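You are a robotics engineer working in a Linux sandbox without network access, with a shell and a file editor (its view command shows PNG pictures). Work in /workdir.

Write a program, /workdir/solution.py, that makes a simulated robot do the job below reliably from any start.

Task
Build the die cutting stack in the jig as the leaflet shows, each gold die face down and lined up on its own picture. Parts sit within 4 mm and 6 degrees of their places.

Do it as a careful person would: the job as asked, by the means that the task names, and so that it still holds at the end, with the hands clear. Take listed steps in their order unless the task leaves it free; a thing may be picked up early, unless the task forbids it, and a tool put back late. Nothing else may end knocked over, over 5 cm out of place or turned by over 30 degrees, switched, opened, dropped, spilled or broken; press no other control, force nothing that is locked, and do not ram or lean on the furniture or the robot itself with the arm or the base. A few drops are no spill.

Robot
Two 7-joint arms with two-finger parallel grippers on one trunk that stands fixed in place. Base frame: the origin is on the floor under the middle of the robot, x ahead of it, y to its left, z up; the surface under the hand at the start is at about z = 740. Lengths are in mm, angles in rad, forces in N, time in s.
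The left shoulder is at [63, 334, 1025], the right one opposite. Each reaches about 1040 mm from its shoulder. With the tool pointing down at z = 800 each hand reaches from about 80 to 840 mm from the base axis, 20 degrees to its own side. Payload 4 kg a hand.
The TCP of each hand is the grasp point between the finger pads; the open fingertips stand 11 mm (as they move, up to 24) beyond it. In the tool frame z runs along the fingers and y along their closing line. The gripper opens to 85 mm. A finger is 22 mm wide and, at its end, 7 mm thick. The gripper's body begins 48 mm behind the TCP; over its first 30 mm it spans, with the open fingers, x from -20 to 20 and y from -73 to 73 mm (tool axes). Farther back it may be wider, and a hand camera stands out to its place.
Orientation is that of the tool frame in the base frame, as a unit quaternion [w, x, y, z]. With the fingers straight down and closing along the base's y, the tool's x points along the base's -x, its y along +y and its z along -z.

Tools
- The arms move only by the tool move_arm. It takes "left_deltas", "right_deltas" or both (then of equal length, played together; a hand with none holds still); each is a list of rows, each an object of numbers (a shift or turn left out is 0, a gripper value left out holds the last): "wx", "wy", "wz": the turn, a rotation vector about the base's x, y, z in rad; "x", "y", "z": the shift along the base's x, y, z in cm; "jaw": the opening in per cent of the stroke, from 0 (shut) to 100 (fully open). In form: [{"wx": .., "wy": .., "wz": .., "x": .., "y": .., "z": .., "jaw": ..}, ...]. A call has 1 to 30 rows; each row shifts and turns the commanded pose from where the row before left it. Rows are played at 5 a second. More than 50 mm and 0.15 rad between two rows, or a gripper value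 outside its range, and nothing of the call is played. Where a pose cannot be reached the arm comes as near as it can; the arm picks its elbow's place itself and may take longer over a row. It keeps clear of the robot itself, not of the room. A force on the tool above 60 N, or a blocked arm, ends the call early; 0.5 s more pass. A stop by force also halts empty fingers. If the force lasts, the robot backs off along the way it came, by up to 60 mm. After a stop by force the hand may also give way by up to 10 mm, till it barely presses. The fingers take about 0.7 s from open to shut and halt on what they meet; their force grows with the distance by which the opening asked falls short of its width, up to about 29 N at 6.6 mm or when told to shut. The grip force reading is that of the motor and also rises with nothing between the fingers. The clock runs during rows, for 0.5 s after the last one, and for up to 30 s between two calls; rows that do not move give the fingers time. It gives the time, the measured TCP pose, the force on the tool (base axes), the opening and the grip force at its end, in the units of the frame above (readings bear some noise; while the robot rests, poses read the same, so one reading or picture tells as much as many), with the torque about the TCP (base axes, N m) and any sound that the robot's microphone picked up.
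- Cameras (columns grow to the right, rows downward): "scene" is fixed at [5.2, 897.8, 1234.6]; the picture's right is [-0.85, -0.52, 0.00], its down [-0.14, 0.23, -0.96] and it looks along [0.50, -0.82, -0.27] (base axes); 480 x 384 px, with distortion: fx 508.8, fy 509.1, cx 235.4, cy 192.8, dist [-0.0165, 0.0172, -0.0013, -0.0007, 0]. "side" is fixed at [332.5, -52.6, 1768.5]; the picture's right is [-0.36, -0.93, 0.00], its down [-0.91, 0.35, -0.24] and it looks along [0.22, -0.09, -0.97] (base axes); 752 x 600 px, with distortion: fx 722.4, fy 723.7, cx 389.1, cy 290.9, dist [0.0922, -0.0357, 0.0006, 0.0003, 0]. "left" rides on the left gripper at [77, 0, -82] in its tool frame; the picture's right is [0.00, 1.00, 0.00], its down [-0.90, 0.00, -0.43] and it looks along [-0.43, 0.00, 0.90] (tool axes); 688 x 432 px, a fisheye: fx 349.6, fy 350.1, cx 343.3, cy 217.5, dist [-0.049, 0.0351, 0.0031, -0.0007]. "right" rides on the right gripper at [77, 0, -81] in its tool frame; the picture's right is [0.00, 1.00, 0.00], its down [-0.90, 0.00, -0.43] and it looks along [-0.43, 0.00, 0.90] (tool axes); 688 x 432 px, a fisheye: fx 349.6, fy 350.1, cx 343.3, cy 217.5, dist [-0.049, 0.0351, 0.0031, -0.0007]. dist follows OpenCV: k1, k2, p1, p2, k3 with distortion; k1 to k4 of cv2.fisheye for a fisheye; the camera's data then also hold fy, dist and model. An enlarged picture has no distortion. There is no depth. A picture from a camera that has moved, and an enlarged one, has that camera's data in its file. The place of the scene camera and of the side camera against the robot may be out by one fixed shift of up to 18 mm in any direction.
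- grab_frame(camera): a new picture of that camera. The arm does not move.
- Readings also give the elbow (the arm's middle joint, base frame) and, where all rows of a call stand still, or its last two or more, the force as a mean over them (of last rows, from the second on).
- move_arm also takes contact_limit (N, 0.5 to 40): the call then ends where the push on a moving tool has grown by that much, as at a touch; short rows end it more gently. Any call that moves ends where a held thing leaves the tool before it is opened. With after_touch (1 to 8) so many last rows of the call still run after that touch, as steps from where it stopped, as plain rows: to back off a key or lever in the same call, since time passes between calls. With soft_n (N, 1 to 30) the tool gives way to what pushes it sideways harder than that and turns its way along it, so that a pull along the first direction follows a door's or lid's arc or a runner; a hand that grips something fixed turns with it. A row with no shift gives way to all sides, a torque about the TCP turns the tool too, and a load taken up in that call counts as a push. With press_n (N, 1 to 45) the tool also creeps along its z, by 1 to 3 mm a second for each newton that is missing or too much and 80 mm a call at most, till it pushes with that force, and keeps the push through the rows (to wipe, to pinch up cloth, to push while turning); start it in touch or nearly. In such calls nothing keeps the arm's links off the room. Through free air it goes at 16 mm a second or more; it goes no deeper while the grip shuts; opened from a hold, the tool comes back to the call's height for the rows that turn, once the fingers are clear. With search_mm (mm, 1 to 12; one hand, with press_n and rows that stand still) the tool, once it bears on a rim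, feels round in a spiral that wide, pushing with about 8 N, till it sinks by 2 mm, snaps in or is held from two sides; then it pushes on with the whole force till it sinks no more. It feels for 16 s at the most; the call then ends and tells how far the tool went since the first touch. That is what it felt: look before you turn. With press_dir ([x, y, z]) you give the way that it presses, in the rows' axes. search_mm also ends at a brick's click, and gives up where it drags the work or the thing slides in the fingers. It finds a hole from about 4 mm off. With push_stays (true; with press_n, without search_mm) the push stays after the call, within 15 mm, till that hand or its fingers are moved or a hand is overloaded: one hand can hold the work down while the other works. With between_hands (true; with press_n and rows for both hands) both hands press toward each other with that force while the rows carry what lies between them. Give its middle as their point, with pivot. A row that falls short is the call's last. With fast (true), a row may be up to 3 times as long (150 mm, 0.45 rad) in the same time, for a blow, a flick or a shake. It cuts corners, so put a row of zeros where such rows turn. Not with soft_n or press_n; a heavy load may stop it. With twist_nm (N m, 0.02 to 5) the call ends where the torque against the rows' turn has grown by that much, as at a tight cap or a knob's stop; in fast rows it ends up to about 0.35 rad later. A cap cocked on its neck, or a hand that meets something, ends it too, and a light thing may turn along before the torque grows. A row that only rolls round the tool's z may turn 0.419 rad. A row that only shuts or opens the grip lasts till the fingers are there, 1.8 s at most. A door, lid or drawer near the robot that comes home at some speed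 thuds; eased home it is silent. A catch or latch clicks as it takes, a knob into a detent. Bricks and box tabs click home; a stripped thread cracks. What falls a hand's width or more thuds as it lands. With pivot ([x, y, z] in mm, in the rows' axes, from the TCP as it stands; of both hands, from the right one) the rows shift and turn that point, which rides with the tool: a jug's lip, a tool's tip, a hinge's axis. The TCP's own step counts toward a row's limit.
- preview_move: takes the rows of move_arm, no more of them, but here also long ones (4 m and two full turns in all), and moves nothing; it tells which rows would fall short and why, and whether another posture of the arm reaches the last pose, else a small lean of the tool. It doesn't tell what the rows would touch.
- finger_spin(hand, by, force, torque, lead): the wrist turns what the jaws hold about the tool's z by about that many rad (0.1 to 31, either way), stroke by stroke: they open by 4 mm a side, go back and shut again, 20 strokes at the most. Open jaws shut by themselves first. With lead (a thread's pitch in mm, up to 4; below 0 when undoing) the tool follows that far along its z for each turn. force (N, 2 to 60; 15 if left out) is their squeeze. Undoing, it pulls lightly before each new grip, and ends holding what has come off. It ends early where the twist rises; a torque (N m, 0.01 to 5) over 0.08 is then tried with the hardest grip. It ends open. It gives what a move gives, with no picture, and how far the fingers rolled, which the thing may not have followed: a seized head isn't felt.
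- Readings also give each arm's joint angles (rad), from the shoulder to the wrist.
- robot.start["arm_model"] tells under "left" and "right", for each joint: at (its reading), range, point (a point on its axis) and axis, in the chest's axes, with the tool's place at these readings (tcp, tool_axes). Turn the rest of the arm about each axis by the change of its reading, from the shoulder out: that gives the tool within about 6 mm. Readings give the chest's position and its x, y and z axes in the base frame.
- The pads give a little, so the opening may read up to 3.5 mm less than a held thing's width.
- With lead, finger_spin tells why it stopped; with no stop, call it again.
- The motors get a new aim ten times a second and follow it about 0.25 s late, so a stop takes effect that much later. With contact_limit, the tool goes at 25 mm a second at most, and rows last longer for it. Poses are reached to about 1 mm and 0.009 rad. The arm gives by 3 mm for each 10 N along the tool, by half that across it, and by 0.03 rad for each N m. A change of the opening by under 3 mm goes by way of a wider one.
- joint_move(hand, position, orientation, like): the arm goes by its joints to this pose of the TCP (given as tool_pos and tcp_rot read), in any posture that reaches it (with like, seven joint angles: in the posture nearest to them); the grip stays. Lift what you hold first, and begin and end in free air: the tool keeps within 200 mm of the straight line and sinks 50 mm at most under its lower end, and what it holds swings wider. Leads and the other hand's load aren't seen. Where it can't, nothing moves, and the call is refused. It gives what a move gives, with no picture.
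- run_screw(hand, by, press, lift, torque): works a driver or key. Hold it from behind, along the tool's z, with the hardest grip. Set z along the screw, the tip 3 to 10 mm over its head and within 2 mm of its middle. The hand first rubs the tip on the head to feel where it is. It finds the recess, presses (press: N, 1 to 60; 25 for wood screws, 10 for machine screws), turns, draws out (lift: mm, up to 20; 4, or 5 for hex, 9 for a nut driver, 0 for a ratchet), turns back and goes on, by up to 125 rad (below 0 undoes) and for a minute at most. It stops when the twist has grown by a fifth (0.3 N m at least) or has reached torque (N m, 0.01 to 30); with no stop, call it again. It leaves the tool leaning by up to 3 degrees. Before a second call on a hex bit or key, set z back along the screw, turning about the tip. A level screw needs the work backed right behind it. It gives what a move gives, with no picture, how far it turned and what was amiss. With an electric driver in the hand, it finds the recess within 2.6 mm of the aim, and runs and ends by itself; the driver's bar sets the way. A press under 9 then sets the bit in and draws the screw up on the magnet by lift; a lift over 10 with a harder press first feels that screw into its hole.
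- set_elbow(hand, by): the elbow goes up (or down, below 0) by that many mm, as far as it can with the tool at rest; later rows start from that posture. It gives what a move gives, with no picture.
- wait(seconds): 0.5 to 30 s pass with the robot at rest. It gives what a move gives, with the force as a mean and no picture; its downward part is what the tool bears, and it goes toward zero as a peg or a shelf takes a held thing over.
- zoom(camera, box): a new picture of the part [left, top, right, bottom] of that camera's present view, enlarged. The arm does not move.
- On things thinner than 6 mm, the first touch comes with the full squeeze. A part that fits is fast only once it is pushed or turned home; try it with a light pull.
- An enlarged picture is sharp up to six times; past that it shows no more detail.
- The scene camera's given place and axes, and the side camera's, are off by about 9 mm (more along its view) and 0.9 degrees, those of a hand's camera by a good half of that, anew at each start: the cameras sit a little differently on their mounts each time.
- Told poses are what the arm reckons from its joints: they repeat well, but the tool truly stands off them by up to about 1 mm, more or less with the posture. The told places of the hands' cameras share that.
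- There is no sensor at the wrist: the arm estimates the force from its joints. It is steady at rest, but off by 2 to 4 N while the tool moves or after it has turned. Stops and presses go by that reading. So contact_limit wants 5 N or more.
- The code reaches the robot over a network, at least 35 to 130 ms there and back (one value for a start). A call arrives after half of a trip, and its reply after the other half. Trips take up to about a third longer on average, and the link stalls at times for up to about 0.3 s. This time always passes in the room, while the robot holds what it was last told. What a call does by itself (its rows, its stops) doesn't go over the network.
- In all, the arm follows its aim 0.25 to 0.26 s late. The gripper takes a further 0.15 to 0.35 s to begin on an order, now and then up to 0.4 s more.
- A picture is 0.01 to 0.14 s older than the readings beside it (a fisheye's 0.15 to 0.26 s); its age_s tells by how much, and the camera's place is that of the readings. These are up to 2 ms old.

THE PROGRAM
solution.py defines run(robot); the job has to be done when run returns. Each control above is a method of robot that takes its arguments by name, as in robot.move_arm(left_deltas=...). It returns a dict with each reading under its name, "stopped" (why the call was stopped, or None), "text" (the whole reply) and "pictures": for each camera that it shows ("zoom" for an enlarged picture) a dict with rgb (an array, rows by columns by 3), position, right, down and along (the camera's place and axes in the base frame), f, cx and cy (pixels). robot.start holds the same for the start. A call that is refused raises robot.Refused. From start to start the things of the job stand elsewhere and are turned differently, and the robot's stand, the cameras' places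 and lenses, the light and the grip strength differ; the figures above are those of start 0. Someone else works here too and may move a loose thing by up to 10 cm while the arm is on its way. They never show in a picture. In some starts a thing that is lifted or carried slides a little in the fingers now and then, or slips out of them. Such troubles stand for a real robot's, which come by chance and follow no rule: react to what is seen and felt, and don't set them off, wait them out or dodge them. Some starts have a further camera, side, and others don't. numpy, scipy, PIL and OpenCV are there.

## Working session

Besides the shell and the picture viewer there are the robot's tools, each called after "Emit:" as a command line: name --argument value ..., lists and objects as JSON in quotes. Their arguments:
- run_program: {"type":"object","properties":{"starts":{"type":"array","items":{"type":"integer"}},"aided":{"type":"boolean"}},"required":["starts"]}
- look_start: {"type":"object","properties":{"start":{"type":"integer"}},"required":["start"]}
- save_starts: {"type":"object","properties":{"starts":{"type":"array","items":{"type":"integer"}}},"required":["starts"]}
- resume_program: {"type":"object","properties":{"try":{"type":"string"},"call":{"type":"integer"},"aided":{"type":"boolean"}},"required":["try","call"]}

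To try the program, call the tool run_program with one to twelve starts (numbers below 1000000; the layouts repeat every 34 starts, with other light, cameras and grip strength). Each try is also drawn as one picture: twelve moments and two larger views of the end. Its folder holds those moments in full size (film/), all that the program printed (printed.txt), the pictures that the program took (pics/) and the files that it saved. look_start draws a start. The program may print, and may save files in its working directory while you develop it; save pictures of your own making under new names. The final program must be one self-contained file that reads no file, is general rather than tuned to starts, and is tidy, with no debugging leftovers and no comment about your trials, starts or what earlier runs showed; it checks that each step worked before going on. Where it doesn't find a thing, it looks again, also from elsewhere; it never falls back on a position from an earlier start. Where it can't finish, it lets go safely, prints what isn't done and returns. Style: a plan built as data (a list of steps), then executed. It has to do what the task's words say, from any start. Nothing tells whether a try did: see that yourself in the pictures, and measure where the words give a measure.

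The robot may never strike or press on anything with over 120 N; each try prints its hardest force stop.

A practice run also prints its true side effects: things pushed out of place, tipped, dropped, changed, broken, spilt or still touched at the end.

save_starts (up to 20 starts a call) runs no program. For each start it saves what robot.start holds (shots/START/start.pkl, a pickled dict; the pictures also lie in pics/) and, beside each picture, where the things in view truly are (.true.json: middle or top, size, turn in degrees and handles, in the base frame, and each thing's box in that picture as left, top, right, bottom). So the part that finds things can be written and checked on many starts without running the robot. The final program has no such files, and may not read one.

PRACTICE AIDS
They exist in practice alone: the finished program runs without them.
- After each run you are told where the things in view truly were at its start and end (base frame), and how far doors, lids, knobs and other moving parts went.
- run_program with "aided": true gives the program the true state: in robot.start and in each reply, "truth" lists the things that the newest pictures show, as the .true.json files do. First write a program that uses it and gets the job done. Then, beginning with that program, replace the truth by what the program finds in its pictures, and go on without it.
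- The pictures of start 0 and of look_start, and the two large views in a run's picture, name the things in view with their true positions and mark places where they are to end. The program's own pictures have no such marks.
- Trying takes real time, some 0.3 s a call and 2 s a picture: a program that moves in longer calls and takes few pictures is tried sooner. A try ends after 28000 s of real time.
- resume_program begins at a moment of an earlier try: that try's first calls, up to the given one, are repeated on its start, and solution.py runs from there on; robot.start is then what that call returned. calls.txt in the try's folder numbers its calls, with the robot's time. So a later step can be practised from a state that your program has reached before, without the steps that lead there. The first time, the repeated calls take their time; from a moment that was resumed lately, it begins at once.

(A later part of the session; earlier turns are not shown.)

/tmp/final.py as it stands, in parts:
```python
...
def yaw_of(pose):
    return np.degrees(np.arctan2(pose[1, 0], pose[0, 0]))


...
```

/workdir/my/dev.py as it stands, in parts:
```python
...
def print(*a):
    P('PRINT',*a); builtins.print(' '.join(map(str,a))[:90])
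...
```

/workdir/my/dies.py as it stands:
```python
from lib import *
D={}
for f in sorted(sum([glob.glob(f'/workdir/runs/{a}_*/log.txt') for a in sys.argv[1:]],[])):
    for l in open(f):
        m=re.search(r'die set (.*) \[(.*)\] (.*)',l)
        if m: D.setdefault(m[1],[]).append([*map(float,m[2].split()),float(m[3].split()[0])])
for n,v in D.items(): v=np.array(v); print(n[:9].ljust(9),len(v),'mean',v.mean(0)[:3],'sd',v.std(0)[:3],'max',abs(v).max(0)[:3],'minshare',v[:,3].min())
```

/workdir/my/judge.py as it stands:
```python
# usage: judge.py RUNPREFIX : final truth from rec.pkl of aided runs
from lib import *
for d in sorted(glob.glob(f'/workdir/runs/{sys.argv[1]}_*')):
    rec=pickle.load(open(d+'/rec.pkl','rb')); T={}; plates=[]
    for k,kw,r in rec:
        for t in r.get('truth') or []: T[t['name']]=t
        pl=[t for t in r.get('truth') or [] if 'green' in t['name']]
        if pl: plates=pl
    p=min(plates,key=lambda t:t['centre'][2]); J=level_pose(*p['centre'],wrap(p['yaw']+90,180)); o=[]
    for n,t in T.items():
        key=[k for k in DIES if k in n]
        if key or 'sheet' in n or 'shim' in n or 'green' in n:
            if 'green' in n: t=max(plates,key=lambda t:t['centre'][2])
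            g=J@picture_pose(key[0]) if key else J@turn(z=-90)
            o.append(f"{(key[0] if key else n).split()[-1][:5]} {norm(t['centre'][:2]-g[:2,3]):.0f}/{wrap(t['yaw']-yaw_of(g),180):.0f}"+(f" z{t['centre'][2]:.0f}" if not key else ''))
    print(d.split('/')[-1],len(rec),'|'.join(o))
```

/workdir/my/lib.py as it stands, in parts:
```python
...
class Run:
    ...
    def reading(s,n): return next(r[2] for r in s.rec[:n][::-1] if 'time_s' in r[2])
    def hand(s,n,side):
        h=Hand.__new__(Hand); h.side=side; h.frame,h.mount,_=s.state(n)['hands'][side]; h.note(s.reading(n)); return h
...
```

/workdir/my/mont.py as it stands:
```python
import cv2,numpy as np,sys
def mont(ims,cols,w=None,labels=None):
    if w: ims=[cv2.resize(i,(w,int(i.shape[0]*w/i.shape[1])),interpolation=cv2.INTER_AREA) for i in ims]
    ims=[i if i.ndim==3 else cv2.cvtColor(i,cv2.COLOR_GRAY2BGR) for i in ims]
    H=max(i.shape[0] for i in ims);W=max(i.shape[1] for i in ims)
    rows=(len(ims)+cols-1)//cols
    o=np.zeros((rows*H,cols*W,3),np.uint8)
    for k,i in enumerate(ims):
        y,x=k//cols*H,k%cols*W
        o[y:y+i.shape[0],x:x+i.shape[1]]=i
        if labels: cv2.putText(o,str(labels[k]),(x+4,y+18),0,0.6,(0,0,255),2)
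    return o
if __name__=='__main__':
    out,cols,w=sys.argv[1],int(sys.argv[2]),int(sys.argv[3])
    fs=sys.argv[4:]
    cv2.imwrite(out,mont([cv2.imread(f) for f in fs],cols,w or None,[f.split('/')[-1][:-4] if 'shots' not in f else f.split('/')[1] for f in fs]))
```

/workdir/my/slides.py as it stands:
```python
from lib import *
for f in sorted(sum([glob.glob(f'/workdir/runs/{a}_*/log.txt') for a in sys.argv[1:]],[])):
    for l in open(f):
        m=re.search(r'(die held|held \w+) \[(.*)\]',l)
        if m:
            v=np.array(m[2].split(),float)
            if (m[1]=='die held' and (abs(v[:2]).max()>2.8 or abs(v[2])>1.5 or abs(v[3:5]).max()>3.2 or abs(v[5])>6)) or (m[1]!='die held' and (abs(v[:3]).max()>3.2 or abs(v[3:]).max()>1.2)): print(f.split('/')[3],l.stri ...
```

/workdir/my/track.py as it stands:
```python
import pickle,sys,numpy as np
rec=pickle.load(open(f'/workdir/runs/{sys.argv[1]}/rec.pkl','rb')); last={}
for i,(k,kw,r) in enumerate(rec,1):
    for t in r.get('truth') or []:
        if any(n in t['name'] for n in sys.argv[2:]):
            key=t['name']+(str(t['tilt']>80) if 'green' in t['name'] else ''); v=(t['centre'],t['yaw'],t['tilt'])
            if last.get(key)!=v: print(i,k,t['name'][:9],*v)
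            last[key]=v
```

Emit:
run_program --starts '[45,46,48,49,51,52,53,54,55,58,64,67]' --aided true

```text
start 45: the program ran to its end; ended at 561 s after 312 calls; force stops 0; side effects: none; picture: runs/030_start45/film.png
truly, at the start (base frame, mm): green cutting plate middle [567.0, 273.0, 827.0], turned -91.0 degrees; garden topper sheet middle [565.0, 223.0, 826.0], turned -91.0 degrees; wild rose die middle [534.0, -335.0, 776.0], turned -86.0 degrees; butterfly die middle [732.0, -255.0, 776.0], turned -161.0 degrees; tulip die middle [560.0, -267.0, 776.0], turned -86.0 degrees; heart die middle [606.0, -359.0, 776.0], turned -138.0 degrees; teacup die middle [586.0, -200.0, 776.0], turned -76.0 degrees; bow die middle [632.0, -294.0, 776.0], turned -126.0 degrees; bluebird die middle [681.0, -391.0, 776.0], turned -91.0 degrees; oak leaf die middle [657.0, -227.0, 776.0], turned -106.0 degrees; gift tag die middle [708.0, -323.0, 776.0], turned -121.0 degrees; milky shim middle [568.0, 323.0, 827.0], turned -91.0 degrees; green cutting plate middle [569.0, 373.0, 827.0], turned -91.0 degrees; plate rack middle [567.0, 296.0, 759.0], turned -91.0 degrees; die board middle [634.0, -295.0, 758.0], turned -111.0 degrees
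truly, at the end (base frame, mm): green cutting plate middle [633.0, -9.0, 792.0], turned -90.0 degrees; garden topper sheet middle [633.0, -9.0, 793.0], turned -90.0 degrees; wild rose die middle [680.0, 40.0, 794.0], turned -92.0 degrees; butterfly die middle [679.0, -8.0, 794.0], turned -109.0 degrees; tulip die middle [679.0, -56.0, 794.0], turned -75.0 degrees; heart die middle [630.0, 40.0, 794.0], turned -102.0 degrees; teacup die middle [633.0, -11.0, 794.0], turned -90.0 degrees; bow die middle [632.0, -59.0, 794.0], turned -79.0 degrees; bluebird die middle [585.0, 40.0, 794.0], turned -91.0 degrees; oak leaf die middle [584.0, -7.0, 794.0], turned -126.0 degrees; gift tag die middle [585.0, -56.0, 794.0], turned -63.0 degrees; milky shim middle [633.0, -9.0, 795.0], turned -90.0 degrees; green cutting plate middle [633.0, -9.0, 797.0], turned -90.0 degrees; plate rack middle [567.0, 296.0, 759.0], turned -91.0 degrees; ink cube middle [548.0, -610.0, 750.0], turned -100.0 degrees; die board middle [633.0, -295.0, 758.0], turned -111.0 degrees
The stack is built.

start 46: the program ran to its end; ended at 621 s after 333 calls; force stops 0; side effects: none; picture: runs/030_start46/film.png
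truly, at the start (base frame, mm): green cutting plate middle [588.0, 77.0, 827.0], turned -111.0 degrees; garden topper sheet middle [571.0, 30.0, 826.0], turned -111.0 degrees; wild rose die middle [581.0, -529.0, 776.0], turned -78.0 degrees; butterfly die middle [766.0, -421.0, 776.0], turned -153.0 degrees; tulip die middle [597.0, -458.0, 776.0], turned -78.0 degrees; heart die middle [655.0, -543.0, 776.0], turned -130.0 degrees; teacup die middle [613.0, -388.0, 776.0], turned -68.0 degrees; bow die middle [673.0, -474.0, 776.0], turned -118.0 degrees; bluebird die middle [735.0, -563.0, 776.0], turned -83.0 degrees; oak leaf die middle [688.0, -405.0, 776.0], turned -98.0 degrees; gift tag die middle [752.0, -493.0, 776.0], turned -113.0 degrees; milky shim middle [606.0, 123.0, 827.0], turned -111.0 degrees; green cutting plate middle [624.0, 170.0, 827.0], turned -111.0 degrees; plate rack middle [596.0, 98.0, 759.0], turned -111.0 degrees; ink cube middle [598.0, -760.0, 750.0], turned -100.0 degrees
truly, at the end (base frame, mm): green cutting plate middle [683.0, -160.0, 792.0], turned -90.0 degrees; garden topper sheet middle [683.0, -161.0, 793.0], turned -90.0 degrees; wild rose die middle [731.0, -113.0, 794.0], turned -92.0 degrees; butterfly die middle [732.0, -159.0, 794.0], turned -109.0 degrees; tulip die middle [731.0, -208.0, 794.0], turned -74.0 degrees; heart die middle [682.0, -112.0, 794.0], turned -103.0 degrees; teacup die middle [683.0, -160.0, 794.0], turned -90.0 degrees; bow die middle [683.0, -208.0, 794.0], turned -80.0 degrees; bluebird die middle [635.0, -113.0, 794.0], turned -90.0 degrees; oak leaf die middle [635.0, -158.0, 794.0], turned -127.0 degrees; gift tag die middle [638.0, -207.0, 794.0], turned -64.0 degrees; milky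 shim middle [684.0, -159.0, 795.0], turned -90.0 degrees; green cutting plate middle [683.0, -159.0, 797.0], turned -90.0 degrees; die board middle [674.0, -475.0, 758.0], turned -103.0 degrees
The stack is built.

start 48: the program ran to its end; ended at 607 s after 342 calls; force stops 0; side effects: none; picture: runs/030_start48/film.png
truly, at the start (base frame, mm): green cutting plate middle [519.0, 69.0, 827.0], turned -102.0 degrees; garden topper sheet middle [508.0, 20.0, 826.0], turned -102.0 degrees; wild rose die middle [470.0, -523.0, 776.0], turned -73.0 degrees; butterfly die middle [646.0, -401.0, 776.0], turned -148.0 degrees; tulip die middle [481.0, -451.0, 776.0], turned -73.0 degrees; heart die middle [546.0, -531.0, 776.0], turned -125.0 degrees; teacup die middle [491.0, -380.0, 776.0], turned -63.0 degrees; bow die middle [557.0, -461.0, 776.0], turned -113.0 degrees; bluebird die middle [627.0, -545.0, 776.0], turned -78.0 degrees; oak leaf die middle [567.0, -391.0, 776.0], turned -93.0 degrees; gift tag die middle [637.0, -473.0, 776.0], turned -108.0 degrees; milky shim middle [529.0, 118.0, 827.0], turned -102.0 degrees; green cutting plate middle [540.0, 166.0, 827.0], turned -102.0 degrees; plate rack middle [523.0, 91.0, 759.0], turned -102.0 degrees; die board middle [559.0, -462.0, 758.0], turned -98.0 degrees
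truly, at the end (base frame, mm): green cutting plate middle [584.0, -159.0, 792.0], turned -90.0 degrees; garden topper sheet middle [584.0, -159.0, 793.0], turned -90.0 degrees; wild rose die middle [632.0, -111.0, 794.0], turned -91.0 degrees; butterfly die middle [631.0, -157.0, 794.0], turned -110.0 degrees; tulip die middle [631.0, -206.0, 794.0], turned -75.0 degrees; heart die middle [581.0, -109.0, 794.0], turned -103.0 degrees; teacup die middle [583.0, -160.0, 794.0], turned -90.0 degrees; bow die middle [582.0, -208.0, 794.0], turned -80.0 degrees; bluebird die middle [536.0, -111.0, 794.0], turned -92.0 degrees; oak leaf die middle [535.0, -157.0, 794.0], turned -127.0 degrees; gift tag die middle [537.0, -205.0, 794.0], turned -66.0 degrees; milky shim middle [582.0, -159.0, 795.0], turned -90.0 degrees; green cutting plate middle [583.0, -159.0, 797.0], turned -90.0 degrees; die board middle [559.0, -462.0, 758.0], turned -98.0 degrees
Trying to set the bluebird die on its picture: the right hand fell short by 23 mm, 0 deg
The stack is built.

start 49: the program ran to its end; ended at 609 s after 333 calls; force stops 0; side effects: none; picture: runs/030_start49/film.png
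truly, at the start (base frame, mm): green cutting plate middle [682.0, 200.0, 827.0], turned -61.0 degrees; garden topper sheet middle [706.0, 156.0, 826.0], turned -61.0 degrees; wild rose die middle [525.0, -434.0, 776.0], turned -64.0 degrees; butterfly die middle [679.0, -286.0, 776.0], turned -139.0 degrees; tulip die middle [524.0, -362.0, 776.0], turned -64.0 degrees; heart die middle [600.0, -430.0, 776.0], turned -116.0 degrees; teacup die middle [523.0, -290.0, 776.0], turned -54.0 degrees; bow die middle [601.0, -360.0, 776.0], turned -104.0 degrees; bluebird die middle [683.0, -431.0, 776.0], turned -69.0 degrees; oak leaf die middle [599.0, -288.0, 776.0], turned -84.0 degrees; gift tag die middle [682.0, -359.0, 776.0], turned -99.0 degrees; milky shim middle [657.0, 243.0, 827.0], turned -61.0 degrees; green cutting plate middle [633.0, 287.0, 827.0], turned -61.0 degrees; plate rack middle [671.0, 219.0, 759.0], turned -61.0 degrees; die board middle [603.0, -360.0, 758.0], turned -89.0 degrees
truly, at the end (base frame, mm): green cutting plate middle [684.0, -60.0, 792.0], turned -90.0 degrees; garden topper sheet middle [683.0, -59.0, 793.0], turned -90.0 degrees; wild rose die middle [730.0, -11.0, 794.0], turned -92.0 degrees; butterfly die middle [730.0, -58.0, 794.0], turned -110.0 degrees; tulip die middle [730.0, -107.0, 794.0], turned -75.0 degrees; heart die middle [682.0, -10.0, 794.0], turned -103.0 degrees; teacup die middle [684.0, -59.0, 794.0], turned -90.0 degrees; bow die middle [683.0, -110.0, 794.0], turned -81.0 degrees; bluebird die middle [636.0, -11.0, 794.0], turned -90.0 degrees; oak leaf die middle [635.0, -57.0, 794.0], turned -126.0 degrees; gift tag die middle [636.0, -106.0, 794.0], turned -62.0 degrees; milky shim middle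 [684.0, -59.0, 795.0], turned -90.0 degrees; green cutting plate middle [683.0, -60.0, 797.0], turned -90.0 degrees; die board middle [602.0, -361.0, 758.0], turned -89.0 degrees
The stack is built.

start 51: the program ran to its end; ended at 622 s after 357 calls; force stops 0; side effects: none; picture: runs/030_start51/film.png
truly, at the start (base frame, mm): green cutting plate middle [619.0, 91.0, 827.0], turned -62.0 degrees; garden topper sheet middle [642.0, 47.0, 826.0], turned -62.0 degrees; wild rose die middle [569.0, -465.0, 776.0], turned -70.0 degrees; butterfly die middle [737.0, -334.0, 776.0], turned -145.0 degrees; tulip die middle [575.0, -394.0, 776.0], turned -70.0 degrees; heart die middle [644.0, -469.0, 776.0], turned -122.0 degrees; teacup die middle [581.0, -322.0, 776.0], turned -60.0 degrees; bow die middle [652.0, -399.0, 776.0], turned -110.0 degrees; bluebird die middle [726.0, -478.0, 776.0], turned -75.0 degrees; oak leaf die middle [657.0, -328.0, 776.0], turned -90.0 degrees; gift tag die middle [733.0, -406.0, 776.0], turned -105.0 degrees; milky shim middle [595.0, 136.0, 827.0], turned -62.0 degrees; green cutting plate middle [572.0, 180.0, 827.0], turned -62.0 degrees; plate rack middle [608.0, 111.0, 759.0], turned -62.0 degrees; die board middle [653.0, -400.0, 758.0], turned -95.0 degrees
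truly, at the end (base frame, mm): green cutting plate middle [683.0, -159.0, 792.0], turned -90.0 degrees; garden topper sheet middle [684.0, -160.0, 793.0], turned -90.0 degrees; wild rose die middle [731.0, -111.0, 794.0], turned -92.0 degrees; butterfly die middle [732.0, -158.0, 794.0], turned -111.0 degrees; tulip die middle [731.0, -208.0, 794.0], turned -74.0 degrees; heart die middle [683.0, -111.0, 794.0], turned -102.0 degrees; teacup die middle [682.0, -160.0, 794.0], turned -89.0 degrees; bow die middle [684.0, -207.0, 794.0], turned -80.0 degrees; bluebird die middle [636.0, -112.0, 794.0], turned -89.0 degrees; oak leaf die middle [635.0, -158.0, 794.0], turned -126.0 degrees; gift tag die middle [639.0, -207.0, 794.0], turned -63.0 degrees; milky shim middle [683.0, -159.0, 795.0], turned -90.0 degrees; green cutting plate middle [683.0, -159.0, 797.0], turned -90.0 degrees; die board middle [653.0, -400.0, 758.0], turned -95.0 degrees
Trying to set the bluebird die on its picture: the right hand fell short by 32 mm, 0 deg
The stack is built.

start 52: the program ran to its end; ended at 570 s after 315 calls; force stops 0; side effects: none; picture: runs/030_start52/film.png
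truly, at the start (base frame, mm): green cutting plate middle [484.0, 96.0, 827.0], turned -113.0 degrees; garden topper sheet middle [465.0, 50.0, 826.0], turned -113.0 degrees; wild rose die middle [467.0, -536.0, 776.0], turned -45.0 degrees; butterfly die middle [565.0, -346.0, 776.0], turned -120.0 degrees; tulip die middle [443.0, -468.0, 776.0], turned -45.0 degrees; heart die middle [537.0, -508.0, 776.0], turned -97.0 degrees; teacup die middle [418.0, -400.0, 776.0], turned -35.0 degrees; bow die middle [515.0, -441.0, 776.0], turned -85.0 degrees; bluebird die middle [615.0, -482.0, 776.0], turned -50.0 degrees; oak leaf die middle [490.0, -374.0, 776.0], turned -65.0 degrees; gift tag die middle [591.0, -413.0, 776.0], turned -80.0 degrees; milky shim middle [504.0, 142.0, 827.0], turned -113.0 degrees; green cutting plate middle [524.0, 188.0, 827.0], turned -113.0 degrees; plate rack middle [493.0, 117.0, 759.0], turned -113.0 degrees; die board middle [517.0, -440.0, 758.0], turned -70.0 degrees
truly, at the end (base frame, mm): green cutting plate middle [583.0, -159.0, 792.0], turned -90.0 degrees; garden topper sheet middle [584.0, -159.0, 793.0], turned -90.0 degrees; wild rose die middle [631.0, -111.0, 794.0], turned -93.0 degrees; butterfly die middle [631.0, -158.0, 794.0], turned -110.0 degrees; tulip die middle [631.0, -207.0, 794.0], turned -75.0 degrees; heart die middle [583.0, -110.0, 794.0], turned -105.0 degrees; teacup die middle [584.0, -160.0, 794.0], turned -90.0 degrees; bow die middle [583.0, -209.0, 794.0], turned -80.0 degrees; bluebird die middle [536.0, -112.0, 794.0], turned -91.0 degrees; oak leaf die middle [535.0, -158.0, 794.0], turned -126.0 degrees; gift tag die middle [538.0, -205.0, 794.0], turned -66.0 degrees; milky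 shim middle [583.0, -159.0, 795.0], turned -90.0 degrees; green cutting plate middle [583.0, -159.0, 797.0], turned -90.0 degrees; die board middle [517.0, -440.0, 758.0], turned -70.0 degrees
The stack is built.

start 53: the program ran to its end; ended at 578 s after 318 calls; force stops 0; side effects: none; picture: runs/030_start53/film.png
truly, at the start (base frame, mm): green cutting plate middle [675.0, 155.0, 827.0], turned -98.0 degrees; garden topper sheet middle [667.0, 105.0, 826.0], turned -98.0 degrees; wild rose die middle [572.0, -468.0, 776.0], turned -88.0 degrees; butterfly die middle [774.0, -398.0, 776.0], turned -163.0 degrees; tulip die middle [601.0, -402.0, 776.0], turned -88.0 degrees; heart die middle [642.0, -496.0, 776.0], turned -140.0 degrees; teacup die middle [630.0, -337.0, 776.0], turned -78.0 degrees; bow die middle [672.0, -433.0, 776.0], turned -128.0 degrees; bluebird die middle [716.0, -531.0, 776.0], turned -93.0 degrees; oak leaf die middle [700.0, -367.0, 776.0], turned -108.0 degrees; gift tag die middle [746.0, -465.0, 776.0], turned -123.0 degrees; milky shim middle [682.0, 204.0, 827.0], turned -98.0 degrees; green cutting plate middle [689.0, 254.0, 827.0], turned -98.0 degrees; die board middle [673.0, -434.0, 758.0], turned -113.0 degrees; ink cube middle [598.0, -710.0, 750.0], turned -100.0 degrees
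truly, at the end (base frame, mm): green cutting plate middle [683.0, -109.0, 792.0], turned -90.0 degrees; garden topper sheet middle [684.0, -110.0, 793.0], turned -90.0 degrees; wild rose die middle [732.0, -61.0, 794.0], turned -91.0 degrees; butterfly die middle [731.0, -107.0, 794.0], turned -110.0 degrees; tulip die middle [732.0, -158.0, 794.0], turned -73.0 degrees; heart die middle [683.0, -61.0, 794.0], turned -103.0 degrees; teacup die middle [684.0, -109.0, 794.0], turned -91.0 degrees; bow die middle [684.0, -159.0, 794.0], turned -79.0 degrees; bluebird die middle [636.0, -62.0, 794.0], turned -90.0 degrees; oak leaf die middle [635.0, -107.0, 794.0], turned -127.0 degrees; gift tag die middle [639.0, -156.0, 794.0], turned -66.0 degrees; milky shim middle [683.0, -109.0, 795.0], turned -90.0 degrees; green cutting plate middle [683.0, -109.0, 797.0], turned -90.0 degrees; die board middle [673.0, -434.0, 758.0], turned -113.0 degrees
The stack is built.

start 54: the program ran to its end; ended at 553 s after 316 calls; force stops 0; side effects: none; picture: runs/030_start54/film.png
truly, at the start (base frame, mm): green cutting plate middle [698.0, 213.0, 827.0], turned -90.0 degrees; garden topper sheet middle [698.0, 163.0, 826.0], turned -90.0 degrees; wild rose die middle [531.0, -435.0, 776.0], turned -54.0 degrees; butterfly die middle [657.0, -263.0, 776.0], turned -129.0 degrees; tulip die middle [517.0, -364.0, 776.0], turned -54.0 degrees; heart die middle [604.0, -418.0, 776.0], turned -106.0 degrees; teacup die middle [504.0, -294.0, 776.0], turned -44.0 degrees; bow die middle [593.0, -349.0, 776.0], turned -94.0 degrees; bluebird die middle [686.0, -405.0, 776.0], turned -59.0 degrees; oak leaf die middle [579.0, -279.0, 776.0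], turned -74.0 degrees; gift tag die middle [673.0, -334.0, 776.0], turned -89.0 degrees; milky shim middle [698.0, 263.0, 827.0], turned -90.0 degrees; green cutting plate middle [698.0, 313.0, 827.0], turned -90.0 degrees; die board middle [595.0, -349.0, 758.0], turned -79.0 degrees
truly, at the end (base frame, mm): green cutting plate middle [633.0, -59.0, 792.0], turned -90.0 degrees; garden topper sheet middle [634.0, -59.0, 793.0], turned -90.0 degrees; wild rose die middle [680.0, -12.0, 794.0], turned -93.0 degrees; butterfly die middle [680.0, -58.0, 794.0], turned -110.0 degrees; tulip die middle [679.0, -108.0, 794.0], turned -73.0 degrees; heart die middle [631.0, -10.0, 794.0], turned -103.0 degrees; teacup die middle [634.0, -60.0, 794.0], turned -91.0 degrees; bow die middle [632.0, -109.0, 794.0], turned -80.0 degrees; bluebird die middle [565.0, -230.0, 745.0], turned 134.0 degrees; oak leaf die middle [585.0, -57.0, 794.0], turned -124.0 degrees; gift tag die middle [587.0, -106.0, 794.0], turned -65.0 degrees; milky shim middle [697.0, 260.0, 827.0], turned 90.0 degrees; green cutting plate middle [697.0, 311.0, 827.0], turned -90.0 degrees; die board middle [594.0, -350.0, 758.0], turned -79.0 degrees; ink cube middle [548.0, -660.0, 750.0], turned -100.0 degrees
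Trying to set the bluebird die on its picture: stopped in row 11 (right hand): the held th
Trying to set the bluebird die on its picture: the bluebird die was not found
Trying to set the bluebird die on its picture: the bluebird die was not found
Trying to set the bluebird die on its picture: the bluebird die was not found
Not done: set the bluebird die on its picture; check all dies; lay the shim; seat the shim

start 55: the program ran to its end; ended at 608 s after 341 calls; force stops 0; side effects: none; picture: runs/030_start55/film.png
truly, at the start (base frame, mm): green cutting plate middle [661.0, 120.0, 827.0], turned -108.0 degrees; garden topper sheet middle [645.0, 73.0, 826.0], turned -108.0 degrees; wild rose die middle [530.0, -551.0, 776.0], turned -55.0 degrees; butterfly die middle [659.0, -381.0, 776.0], turned -130.0 degrees; tulip die middle [517.0, -480.0, 776.0], turned -55.0 degrees; heart die middle [604.0, -535.0, 776.0], turned -107.0 degrees; teacup die middle [505.0, -409.0, 776.0], turned -45.0 degrees; bow die middle [593.0, -465.0, 776.0], turned -95.0 degrees; bluebird die middle [685.0, -523.0, 776.0], turned -60.0 degrees; oak leaf die middle [580.0, -395.0, 776.0], turned -75.0 degrees; gift tag die middle [673.0, -452.0, 776.0], turned -90.0 degrees; milky shim middle [677.0, 168.0, 827.0], turned -108.0 degrees; green cutting plate middle [693.0, 215.0, 827.0], turned -108.0 degrees; plate rack middle [668.0, 141.0, 759.0], turned -108.0 degrees; die board middle [595.0, -466.0, 758.0], turned -80.0 degrees
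truly, at the end (base frame, mm): green cutting plate middle [633.0, -160.0, 792.0], turned -90.0 degrees; garden topper sheet middle [634.0, -160.0, 793.0], turned -90.0 degrees; wild rose die middle [682.0, -111.0, 794.0], turned -93.0 degrees; butterfly die middle [682.0, -157.0, 794.0], turned -110.0 degrees; tulip die middle [682.0, -206.0, 794.0], turned -74.0 degrees; heart die middle [634.0, -110.0, 794.0], turned -102.0 degrees; teacup die middle [635.0, -160.0, 794.0], turned -91.0 degrees; bow die middle [633.0, -208.0, 794.0], turned -80.0 degrees; bluebird die middle [585.0, -113.0, 794.0], turned -92.0 degrees; oak leaf die middle [586.0, -157.0, 794.0], turned -127.0 degrees; gift tag die middle [588.0, -206.0, 794.0], turned -65.0 degrees; milky shim middle [632.0, -159.0, 795.0], turned -90.0 degrees; green cutting plate middle [633.0, -159.0, 797.0], turned -90.0 degrees; die board middle [595.0, -466.0, 758.0], turned -80.0 degrees
The stack is built.

start 58: the program ran to its end; ended at 608 s after 337 calls; force stops 0; side effects: none; picture: runs/030_start58/film.png
truly, at the start (base frame, mm): green cutting plate middle [689.0, 139.0, 827.0], turned -123.0 degrees; garden topper sheet middle [661.0, 98.0, 826.0], turned -123.0 degrees; wild rose die middle [580.0, -462.0, 776.0], turned -79.0 degrees; butterfly die middle [768.0, -361.0, 776.0], turned -154.0 degrees; tulip die middle [598.0, -392.0, 776.0], turned -79.0 degrees; heart die middle [654.0, -479.0, 776.0], turned -131.0 degrees; teacup die middle [617.0, -323.0, 776.0], turned -69.0 degrees; bow die middle [673.0, -411.0, 776.0], turned -119.0 degrees; bluebird die middle [732.0, -502.0, 776.0], turned -84.0 degrees; oak leaf die middle [690.0, -342.0,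 776.0], turned -99.0 degrees; gift tag die middle [751.0, -432.0, 776.0], turned -114.0 degrees; milky shim middle [716.0, 181.0, 827.0], turned -123.0 degrees; green cutting plate middle [744.0, 223.0, 827.0], turned -123.0 degrees; die board middle [675.0, -412.0, 758.0], turned -104.0 degrees; plate rack middle [701.0, 158.0, 759.0], turned -123.0 degrees
truly, at the end (base frame, mm): green cutting plate middle [733.0, -109.0, 792.0], turned -90.0 degrees; garden topper sheet middle [733.0, -108.0, 793.0], turned -90.0 degrees; wild rose die middle [780.0, -60.0, 794.0], turned -93.0 degrees; butterfly die middle [779.0, -106.0, 794.0], turned -110.0 degrees; tulip die middle [781.0, -156.0, 794.0], turned -76.0 degrees; heart die middle [732.0, -59.0, 794.0], turned -103.0 degrees; teacup die middle [733.0, -109.0, 794.0], turned -89.0 degrees; bow die middle [734.0, -157.0, 794.0], turned -79.0 degrees; bluebird die middle [686.0, -61.0, 794.0], turned -90.0 degrees; oak leaf die middle [685.0, -107.0, 794.0], turned -126.0 degrees; gift tag die middle [687.0, -155.0, 794.0], turned -66.0 degrees; milky shim middle [732.0, -109.0, 795.0], turned -90.0 degrees; green cutting plate middle [733.0, -109.0, 797.0], turned -90.0 degrees; die board middle [674.0, -412.0, 758.0], turned -105.0 degrees
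The stack is built.

start 64: the program ran to its end; ended at 578 s after 316 calls; force stops 0; side effects: none; picture: runs/030_start64/film.png
truly, at the start (base frame, mm): green cutting plate middle [684.0, 81.0, 827.0], turned -86.0 degrees; garden topper sheet middle [687.0, 31.0, 826.0], turned -86.0 degrees; wild rose die middle [572.0, -481.0, 776.0], turned -61.0 degrees; butterfly die middle [719.0, -326.0, 776.0], turned -136.0 degrees; tulip die middle [568.0, -409.0, 776.0], turned -61.0 degrees; heart die middle [648.0, -474.0, 776.0], turned -113.0 degrees; teacup die middle [564.0, -338.0, 776.0], turned -51.0 degrees; bow die middle [645.0, -404.0, 776.0], turned -101.0 degrees; bluebird die middle [730.0, -471.0, 776.0], turned -66.0 degrees; oak leaf die middle [640.0, -332.0, 776.0], turned -81.0 degrees; gift tag die middle [726.0, -399.0, 776.0], turned -96.0 degrees; milky shim middle [681.0, 131.0, 827.0], turned -86.0 degrees; green cutting plate middle [677.0, 181.0, 827.0], turned -86.0 degrees; plate rack middle [682.0, 103.0, 759.0], turned -86.0 degrees; die board middle [647.0, -404.0, 758.0], turned -86.0 degrees
truly, at the end (base frame, mm): green cutting plate middle [734.0, -159.0, 792.0], turned -90.0 degrees; garden topper sheet middle [733.0, -160.0, 793.0], turned -90.0 degrees; wild rose die middle [782.0, -110.0, 794.0], turned -91.0 degrees; butterfly die middle [780.0, -158.0, 794.0], turned -111.0 degrees; tulip die middle [780.0, -208.0, 794.0], turned -75.0 degrees; heart die middle [732.0, -110.0, 794.0], turned -104.0 degrees; teacup die middle [733.0, -159.0, 794.0], turned -89.0 degrees; bow die middle [734.0, -209.0, 794.0], turned -81.0 degrees; bluebird die middle [686.0, -112.0, 794.0], turned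 -91.0 degrees; oak leaf die middle [685.0, -156.0, 794.0], turned -126.0 degrees; gift tag die middle [687.0, -207.0, 794.0], turned -65.0 degrees; milky shim middle [734.0, -159.0, 795.0], turned -90.0 degrees; green cutting plate middle [733.0, -160.0, 797.0], turned -90.0 degrees; die board middle [647.0, -404.0, 758.0], turned -86.0 degrees
The stack is built.

start 67: the program ran to its end; ended at 592 s after 326 calls; force stops 0; side effects: none; picture: runs/030_start67/film.png
truly, at the start (base frame, mm): green cutting plate middle [656.0, 189.0, 827.0], turned -93.0 degrees; garden topper sheet middle [653.0, 139.0, 826.0], turned -93.0 degrees; wild rose die middle [602.0, -361.0, 776.0], turned -63.0 degrees; butterfly die middle [753.0, -210.0, 776.0], turned -138.0 degrees; tulip die middle [599.0, -289.0, 776.0], turned -63.0 degrees; heart die middle [678.0, -356.0, 776.0], turned -115.0 degrees; teacup die middle [597.0, -217.0, 776.0], turned -53.0 degrees; bow die middle [677.0, -285.0, 776.0], turned -103.0 degrees; bluebird die middle [760.0, -355.0, 776.0], turned -68.0 degrees; oak leaf die middle [673.0, -214.0, 776.0], turned -83.0 degrees; gift tag die middle [758.0, -283.0, 776.0], turned -98.0 degrees; milky shim middle [659.0, 239.0, 827.0], turned -93.0 degrees; green cutting plate middle [661.0, 289.0, 827.0], turned -93.0 degrees; die board middle [678.0, -286.0, 758.0], turned -88.0 degrees; plate rack middle [657.0, 211.0, 759.0], turned -93.0 degrees
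truly, at the end (base frame, mm): green cutting plate middle [683.0, -9.0, 792.0], turned -90.0 degrees; garden topper sheet middle [684.0, -9.0, 793.0], turned -90.0 degrees; wild rose die middle [731.0, 41.0, 794.0], turned -91.0 degrees; butterfly die middle [731.0, -6.0, 794.0], turned -109.0 degrees; tulip die middle [732.0, -56.0, 794.0], turned -74.0 degrees; heart die middle [683.0, 41.0, 794.0], turned -104.0 degrees; teacup die middle [683.0, -11.0, 794.0], turned -90.0 degrees; bow die middle [683.0, -59.0, 794.0], turned -79.0 degrees; bluebird die middle [636.0, 39.0, 794.0], turned -90.0 degrees; oak leaf die middle [635.0, -8.0, 794.0], turned -125.0 degrees; gift tag die middle [639.0, -54.0, 794.0], turned -63.0 degrees; milky shim middle [684.0, -9.0, 795.0], turned -90.0 degrees; green cutting plate middle [683.0, -9.0, 797.0], turned -90.0 degrees; ink cube middle [598.0, -610.0, 750.0], turned -100.0 degrees
Trying to set the bluebird die on its picture: the right hand fell short by 9 mm, 0 deg
The stack is built.
```

```bash
cd /workdir && python3 my/judge.py 030; python3 my/dies.py 030; python3 my/slides.py 030 | grep -v "\-6\.[0-9]*\] 2[23]" | cut -c1-120; grep -h "NOTE\|STOP" runs/030*/log.txt | cut -c1-220; grep -B6 -A8 "PRINT Trying" runs/030_start48/log.txt | cut -c1-150;  grep -B8 -A8 "STOP" runs/030_start54/log.txt | cut -c1-150
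```

```text
030_start45 312 plate 0/0 z797|sheet 0/0 z793|rose 1/-2|butte 2/1|tulip 2/0|heart 2/0|teacu 2/0|bow 2/1|blueb 1/-1|leaf 1/-1|tag 2/2|shim 0/0 z795
030_start46 333 plate 1/0 z797|sheet 1/0 z793|rose 1/-2|butte 2/1|tulip 1/1|heart 1/-1|teacu 0/0|bow 1/0|blueb 1/0|leaf 0/-2|tag 1/1|shim 1/0 z795
030_start48 342 plate 1/0 z797|sheet 0/0 z793|rose 0/-1|butte 0/0|tulip 1/0|heart 2/-1|teacu 1/0|bow 2/0|blueb 0/-2|leaf 1/-2|tag 1/-1|shim 2/0 z795
030_start49 333 plate 1/0 z797|sheet 1/0 z793|rose 2/-2|butte 1/0|tulip 2/0|heart 1/-1|teacu 1/0|bow 2/-1|blueb 1/0|leaf 1/-1|tag 2/3|shim 1/0 z795
030_start51 357 plate 0/0 z797|sheet 1/0 z793|rose 0/-2|butte 2/-1|tulip 2/1|heart 2/0|teacu 1/1|bow 1/0|blueb 1/1|leaf 1/-1|tag 3/2|shim 0/0 z795
030_start52 315 plate 0/0 z797|sheet 1/0 z793|rose 0/-3|butte 1/0|tulip 1/0|heart 1/-3|teacu 1/0|bow 1/0|blueb 1/-1|leaf 1/-1|tag 1/-1|shim 0/0 z795
030_start53 318 plate 0/0 z797|sheet 1/0 z793|rose 1/-1|butte 1/0|tulip 2/2|heart 2/-1|teacu 1/-1|bow 2/1|blueb 1/0|leaf 0/-2|tag 2/-1|shim 0/0 z795
030_start54 316 plate 375/0 z827|sheet 1/0 z793|rose 1/-3|butte 1/0|tulip 2/2|heart 1/-1|teacu 1/-1|bow 2/0|blueb 220/44|leaf 0/1|tag 0/0|shim 325/0 z827
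030_start55 341 plate 1/0 z797|sheet 1/0 z793|rose 2/-3|butte 2/0|tulip 2/1|heart 2/0|teacu 2/-1|bow 1/0|blueb 1/-2|leaf 2/-2|tag 1/0|shim 1/0 z795
030_start58 337 plate 0/0 z797|sheet 1/0 z793|rose 1/-3|butte 2/0|tulip 0/-1|heart 1/-1|teacu 0/1|bow 1/1|blueb 1/0|leaf 0/-1|tag 1/-1|shim 1/0 z795
030_start64 316 plate 1/0 z797|sheet 1/0 z793|rose 1/-1|butte 2/-1|tulip 2/0|heart 1/-2|teacu 1/1|bow 1/-1|blueb 1/-1|leaf 1/-1|tag 2/0|shim 0/0 z795
030_start67 326 plate 0/0 z797|sheet 1/0 z793|rose 2/-1|butte 1/1|tulip 1/1|heart 2/-2|teacu 2/0|bow 1/1|blueb 1/0|leaf 1/0|tag 3/2|shim 1/0 z795
tulip     12 mean [ 0.1  -0.8   0.57] sd [0.46 0.38 0.68] max [0.97 1.42 1.91] minshare 1.0
butterfly 12 mean [0.64 0.07 0.3 ] sd [0.36 0.43 0.54] max [1.44 0.7  1.11] minshare 1.0
wild rose 12 mean [-0.01 -0.48 -2.5 ] sd [0.56 0.6  1.06] max [1.04 1.21 5.29] minshare 1.0
bow       14 mean [ 1.14  0.07 -0.04] sd [0.49 0.84 0.79] max [2.08 2.38 1.31] minshare 1.0
teacup    14 mean [-0.67 -0.82 -0.14] sd [0.91 0.76 0.52] max [3.01 2.44 0.89] minshare 1.0
heart     12 mean [ 0.17  0.09 -1.08] sd [0.45 0.54 0.81] max [0.73 1.02 2.65] minshare 1.0
gift tag  12 mean [-0.23  0.41  0.83] sd [0.71 1.02 1.83] max [1.89 2.38 4.29] minshare 1.0
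oak leaf  12 mean [ 0.12 -0.39 -1.88] sd [0.66 0.62 2.05] max [1.08 1.36 8.36] minshare 1.0
bluebird  13 mean [-0.91 -0.23 -1.24] sd [0.44 0.67 1.23] max [2.13 1.68 3.87] minshare 1.0
030_start45 283 held left [ 0.5  -4.48 -1.69  0.24  0.18  0.03] 1.0 3.2
030_start46 274 held left [-4.55 -0.42 -0.83  0.32 -1.41  0.2 ] 1.0 0.7
030_start48 288 held right [ 1.38 -0.35  0.07  1.28  0.04  0.04] 0.99 0.8
030_start49 274 held left [ 0.85 -4.01 -0.2   0.28 -0.38  1.48] 1.0 0.9
030_start51 47 held left [-5.18  0.93 -0.28  0.07  0.01 -0.36] 1.0 3.2
030_start51 54 held right [ 2.69  3.33  1.48 -0.11 -0.17 -0.14] 1.0 3.2
030_start51 83 held left [-2.56 -0.9   3.24 -0.42  0.22 -0.82] 0.97 0.4
030_start51 330 held left [-6.18  1.45  0.25  0.23  0.39 -0.34] 1.0 3.2
030_start53 47 held left [-17.18   1.48  -0.49   0.12   0.24  -0.15] 1.0 3.1
030_start55 54 held right [ 3.33 -0.87  1.53  0.02 -0.19  0.17] 1.0 3.2
030_start55 287 held right [ 4.01  1.77 -0.1   0.67  0.53  0.38] 0.98 0.8
030_start55 319 held right [ 3.23  0.51  1.81 -0.1  -0.05  0.14] 1.0 3.2
030_start58 308 held left [-1.69  1.15  0.51 -0.35  1.26 -0.51] 1.0 3.2
030_start67 54 held right [ 3.41  0.27  1.21 -0.01 -0.12  0.19] 1.0 3.2
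  NOTE 236 right hand out of reach, approached as far as the arm can :: row 1 (row 1: the arm would meet the other arm; short by 3.0 mm and 0.0 rad)
  NOTE 242 right hand out of reach, approached as far as the arm can :: row 2 (row 2: the arm would meet the other arm; short by 6.0 mm and 0.0 rad)
  NOTE 248 right hand out of reach, approached as far as the arm can :: row 1 (row 1: the arm would meet the other arm; short by 3.0 mm and 0.0 rad)
  NOTE 254 right hand out of reach, approached as far as the arm can :: row 2 (row 2: the arm would meet the other arm; short by 15.0 mm and 0.0 rad)
  STOP 248 move_arm stopped in row 11 (right hand): the held thing left the tool; the commanded pose is now the measured one
  NOTE 230 right hand out of reach, approached as far as the arm can :: row 2 (row 2: the arm would meet the other arm; short by 3.0 mm and 0.0 rad)
  234 die held [-0.35  0.62  0.61 -0.81  1.15  0.29] 23.8
  NOTE 236 right hand out of reach, approached as far as the arm can :: row 1 (row 1: the arm would meet the other arm; short by 3.0 mm and 0.0 rad)
  236 at release [-0.37 -0.29 -6.84  0.13 -0.22 -0.37] 23.8 9.4
  240 spot bluebird [-2.13 -0.04 -1.52] 1.0 True
  240 die set bluebird [-2.13 -0.04 -1.52] 1
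  NOTE 242 right hand out of reach, approached as far as the arm can :: row 2 (row 2: the arm would meet the other arm; short by 6.0 mm and 0.0 rad)
PRINT Trying to set the bluebird die on its picture: the right hand fell short by 23 mm, 0 deg
STEP 250 set the bluebird die on its picture 438.0 30.63
  252 spot bluebird [ 86.17 -34.6  118.96] 0.41 False
  252 spot bluebird [ 37.95  63.94 118.53] 0.37 False
  252 spot bluebird [ -65.15   87.23 -144.61] 0.37 False
  252 spot bluebird [ 97.91  41.96 -56.2 ] 0.34 False
  252 spot bluebird [  4.07 -96.41  49.22] 0.34 False
  252 spot bluebird [-71.43 -80.83  93.85] 0.32 False
  252 spot bluebird [  17.01  -20.26 -116.27] 0.31 False
  238 die slid oak leaf [-0.26  0.17  1.22] 1
STEP 238 set the bluebird die on its picture 411.7 28.49
  238 spot bluebird [ 92.89 -65.45 -59.2 ] 1.0 True
  240 spot bluebird [-0.44 -1.33  0.13] 1.0 True
  243 spot bluebird [ 0.21 -0.19 -0.43] 1.0 True
  245 die grip 24.13 23.7 10.9
  247 spot bluebird [ 0.74 -1.17 -0.32] 0.98 True
  247 die held [ 0.74 -1.17  0.31 -0.26  1.25 -0.32] 23.7
  STOP 248 move_arm stopped in row 11 (right hand): the held thing left the tool; the commanded pose is now the measured one
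PRINT Trying to set the bluebird die on its picture: stopped in row 11 (right hand): the held thing left the tool; the commanded pose is now the measu
STEP 256 set the bluebird die on its picture 452.2 30.0
  258 spot bluebird [ 85.11 -67.17 120.2 ] 0.37 False
  258 spot bluebird [-26.9  106.15 130.97] 0.34 False
  258 spot bluebird [107.99 -77.41  39.68] 0.34 False
  258 spot bluebird [ -7.29  76.02 133.38] 0.34 False
  258 spot bluebird [-110.49   63.54 -115.1 ] 0.32 False
  258 spot bluebird [-87.46  51.48 -44.92] 0.31 False
```

```bash
cd /workdir && cat > my/t.py <<'EOF'
from lib import *
for run,ns in (('030_start48',(235,236,242)),('030_start51',(247,248,254)),('030_start67',(229,230))):
    r=Run(run)
    for n in ns:
        d=r.reading(n); h=r.hand(n,'right'); print(n,d['right_tool_pos'],round(yaw_of(h.pose)),h.pose[:3,2],d['right_elbow'],d['right_joint angles'],d['left_tool_pos'],d['left_elbow'])
    print(r.rec[ns[1]-1][2]['text'][:400])
print(open('runs/030_start48/log.txt').read().count('joints allow'))
EOF
python3 my/t.py; python3 my/track.py 030_start54 bird shim rack | tail -12; python3 - <<'EOF'
import pickle
d=pickle.load(open('/workdir/shots/0/start.pkl','rb'))
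print([ (j['range']) for j in d['arm_model']['right']['joints']] if 'joints' in d['arm_model']['right'] else d['arm_model']['right'].keys())
EOF
```

```text
235 [535.1, -114.4, 827.3] -66 [ 0.  0. -1.] [256.1, -45.9, 1265.9] [0.99, 0.948, 1.058, 1.566, -0.883, 1.164, -0.89] [508.5, -19.8, 1081.0] [168.0, 308.0, 1430.9]
236 [534.9, -114.5, 826.3] -66 [ 0.  0. -1.] [257.0, -46.0, 1265.2] [0.99, 0.949, 1.056, 1.566, -0.885, 1.162, -0.89] [508.5, -19.7, 1080.8] [168.0, 308.0, 1430.9]
242 [534.5, -109.0, 849.7] 25 [ 0. -0. -1.] [249.0, -56.0, 1282.1] [0.993, 0.899, 1.037, 1.539, -0.815, 1.178, 0.641] [508.5, -19.6, 1080.9] [168.0, 308.0, 1430.9]
time_s: 407.1
left_tool_pos: [508.5, -19.7, 1080.8]
left_tcp_rot: [0.25, 0.953, 0.031, 0.169]
left_contact_force: [-0.5, 0.4, 0.1]
left_ft_torque: [-0.16, -0.12, -0.02]
left_finger_gap: 84.6
left_gripper_force: 0.0
left_joint angles: [0.25, 0.271, -0.37, 1.637, -0.178, 0.681, -0.538]
left_elbow: [168.0, 308.0, 1430.9]
right_tool_pos: [534.9, -114.5, 826.3]
right_tcp_rot: [-0.002, 0.839, -0.544, -0
247 [632.4, -114.8, 827.4] -66 [-0. -0. -1.] [346.9, -139.0, 1265.9] [0.604, 0.953, 0.538, 1.15, -0.471, 1.159, -1.223] [608.6, -19.3, 1082.3] [259.9, 313.1, 1394.9]
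248 [632.4, -114.7, 826.7] -66 [-0. -0. -1.] [348.2, -139.0, 1266.1] [0.604, 0.953, 0.538, 1.152, -0.471, 1.157, -1.223] [608.7, -19.5, 1082.3] [259.9, 313.1, 1394.9]
254 [633.8, -109.5, 858.8] 21 [ 0. -0. -1.] [357.1, -193.9, 1290.0] [0.449, 0.885, 0.182, 1.094, -0.15, 1.175, 0.098] [608.7, -19.4, 1082.2] [259.9, 313.1, 1394.9]
time_s: 415.1
left_tool_pos: [608.7, -19.5, 1082.3]
left_tcp_rot: [0.249, 0.953, 0.033, 0.167]
left_contact_force: [-1.5, -1.8, -0.5]
left_ft_torque: [0.32, -0.25, 0.27]
left_finger_gap: 85.2
left_gripper_force: 0.1
left_joint angles: [0.117, 0.504, -0.525, 1.325, 0.003, 0.805, -0.585]
left_elbow: [259.9, 313.1, 1394.9]
right_tool_pos: [632.4, -114.7, 826.7]
right_tcp_rot: [0.001, 0.838, -0.546, 0
229 [634.9, 37.2, 830.3] -71 [ 0. -0. -1.] [333.0, -47.0, 1174.9] [0.822, 1.194, 0.922, 0.726, -0.836, 1.47, -1.496] [609.1, 131.7, 1080.2] [214.0, 372.0, 1414.1]
230 [634.8, 37.0, 828.9] -71 [ 0. -0. -1.] [333.0, -47.0, 1174.9] [0.824, 1.194, 0.922, 0.728, -0.836, 1.468, -1.494] [609.1, 131.7, 1080.1] [214.0, 372.0, 1414.1]
time_s: 395.5
left_tool_pos: [609.1, 131.7, 1080.1]
left_tcp_rot: [0.251, 0.952, 0.036, 0.172]
left_contact_force: [-0.9, 0.1, 0.0]
left_ft_torque: [-0.06, -0.02, 0.0]
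left_finger_gap: 85.1
left_gripper_force: 0.0
left_joint angles: [-0.227, 0.398, -0.508, 1.491, -0.279, 0.843, -0.14]
left_elbow: [214.0, 372.0, 1414.1]
right_tool_pos: [634.8, 37.0, 828.9]
right_tcp_rot: [0.0, 0.816, -0.579, 0.002]
0
1 move_arm bluebird  [686.0, -405.0, 776.0] -59.0 0
1 move_arm milky shi [698.0, 263.0, 827.0] -90.0 88
7 move_arm plate rac [698.0, 235.0, 759.0] -90.0 0
44 move_arm milky shi [697.0, 263.0, 827.0] -90.0 88
44 move_arm plate rac [697.0, 236.0, 759.0] -90.0 0
80 move_arm milky shi [697.0, 260.0, 827.0] 90.0 90
244 move_arm bluebird  [685.0, -405.0, 777.0] -59.0 1
245 move_arm bluebird  [685.0, -406.0, 777.0] -59.0 1
246 move_arm bluebird  [685.0, -406.0, 821.0] -59.0 1
248 move_arm bluebird  [565.0, -230.0, 745.0] 134.0 18
dict_keys(['at', 'range', 'point', 'axis', 'slides', 'tcp', 'tool_axes'])
```

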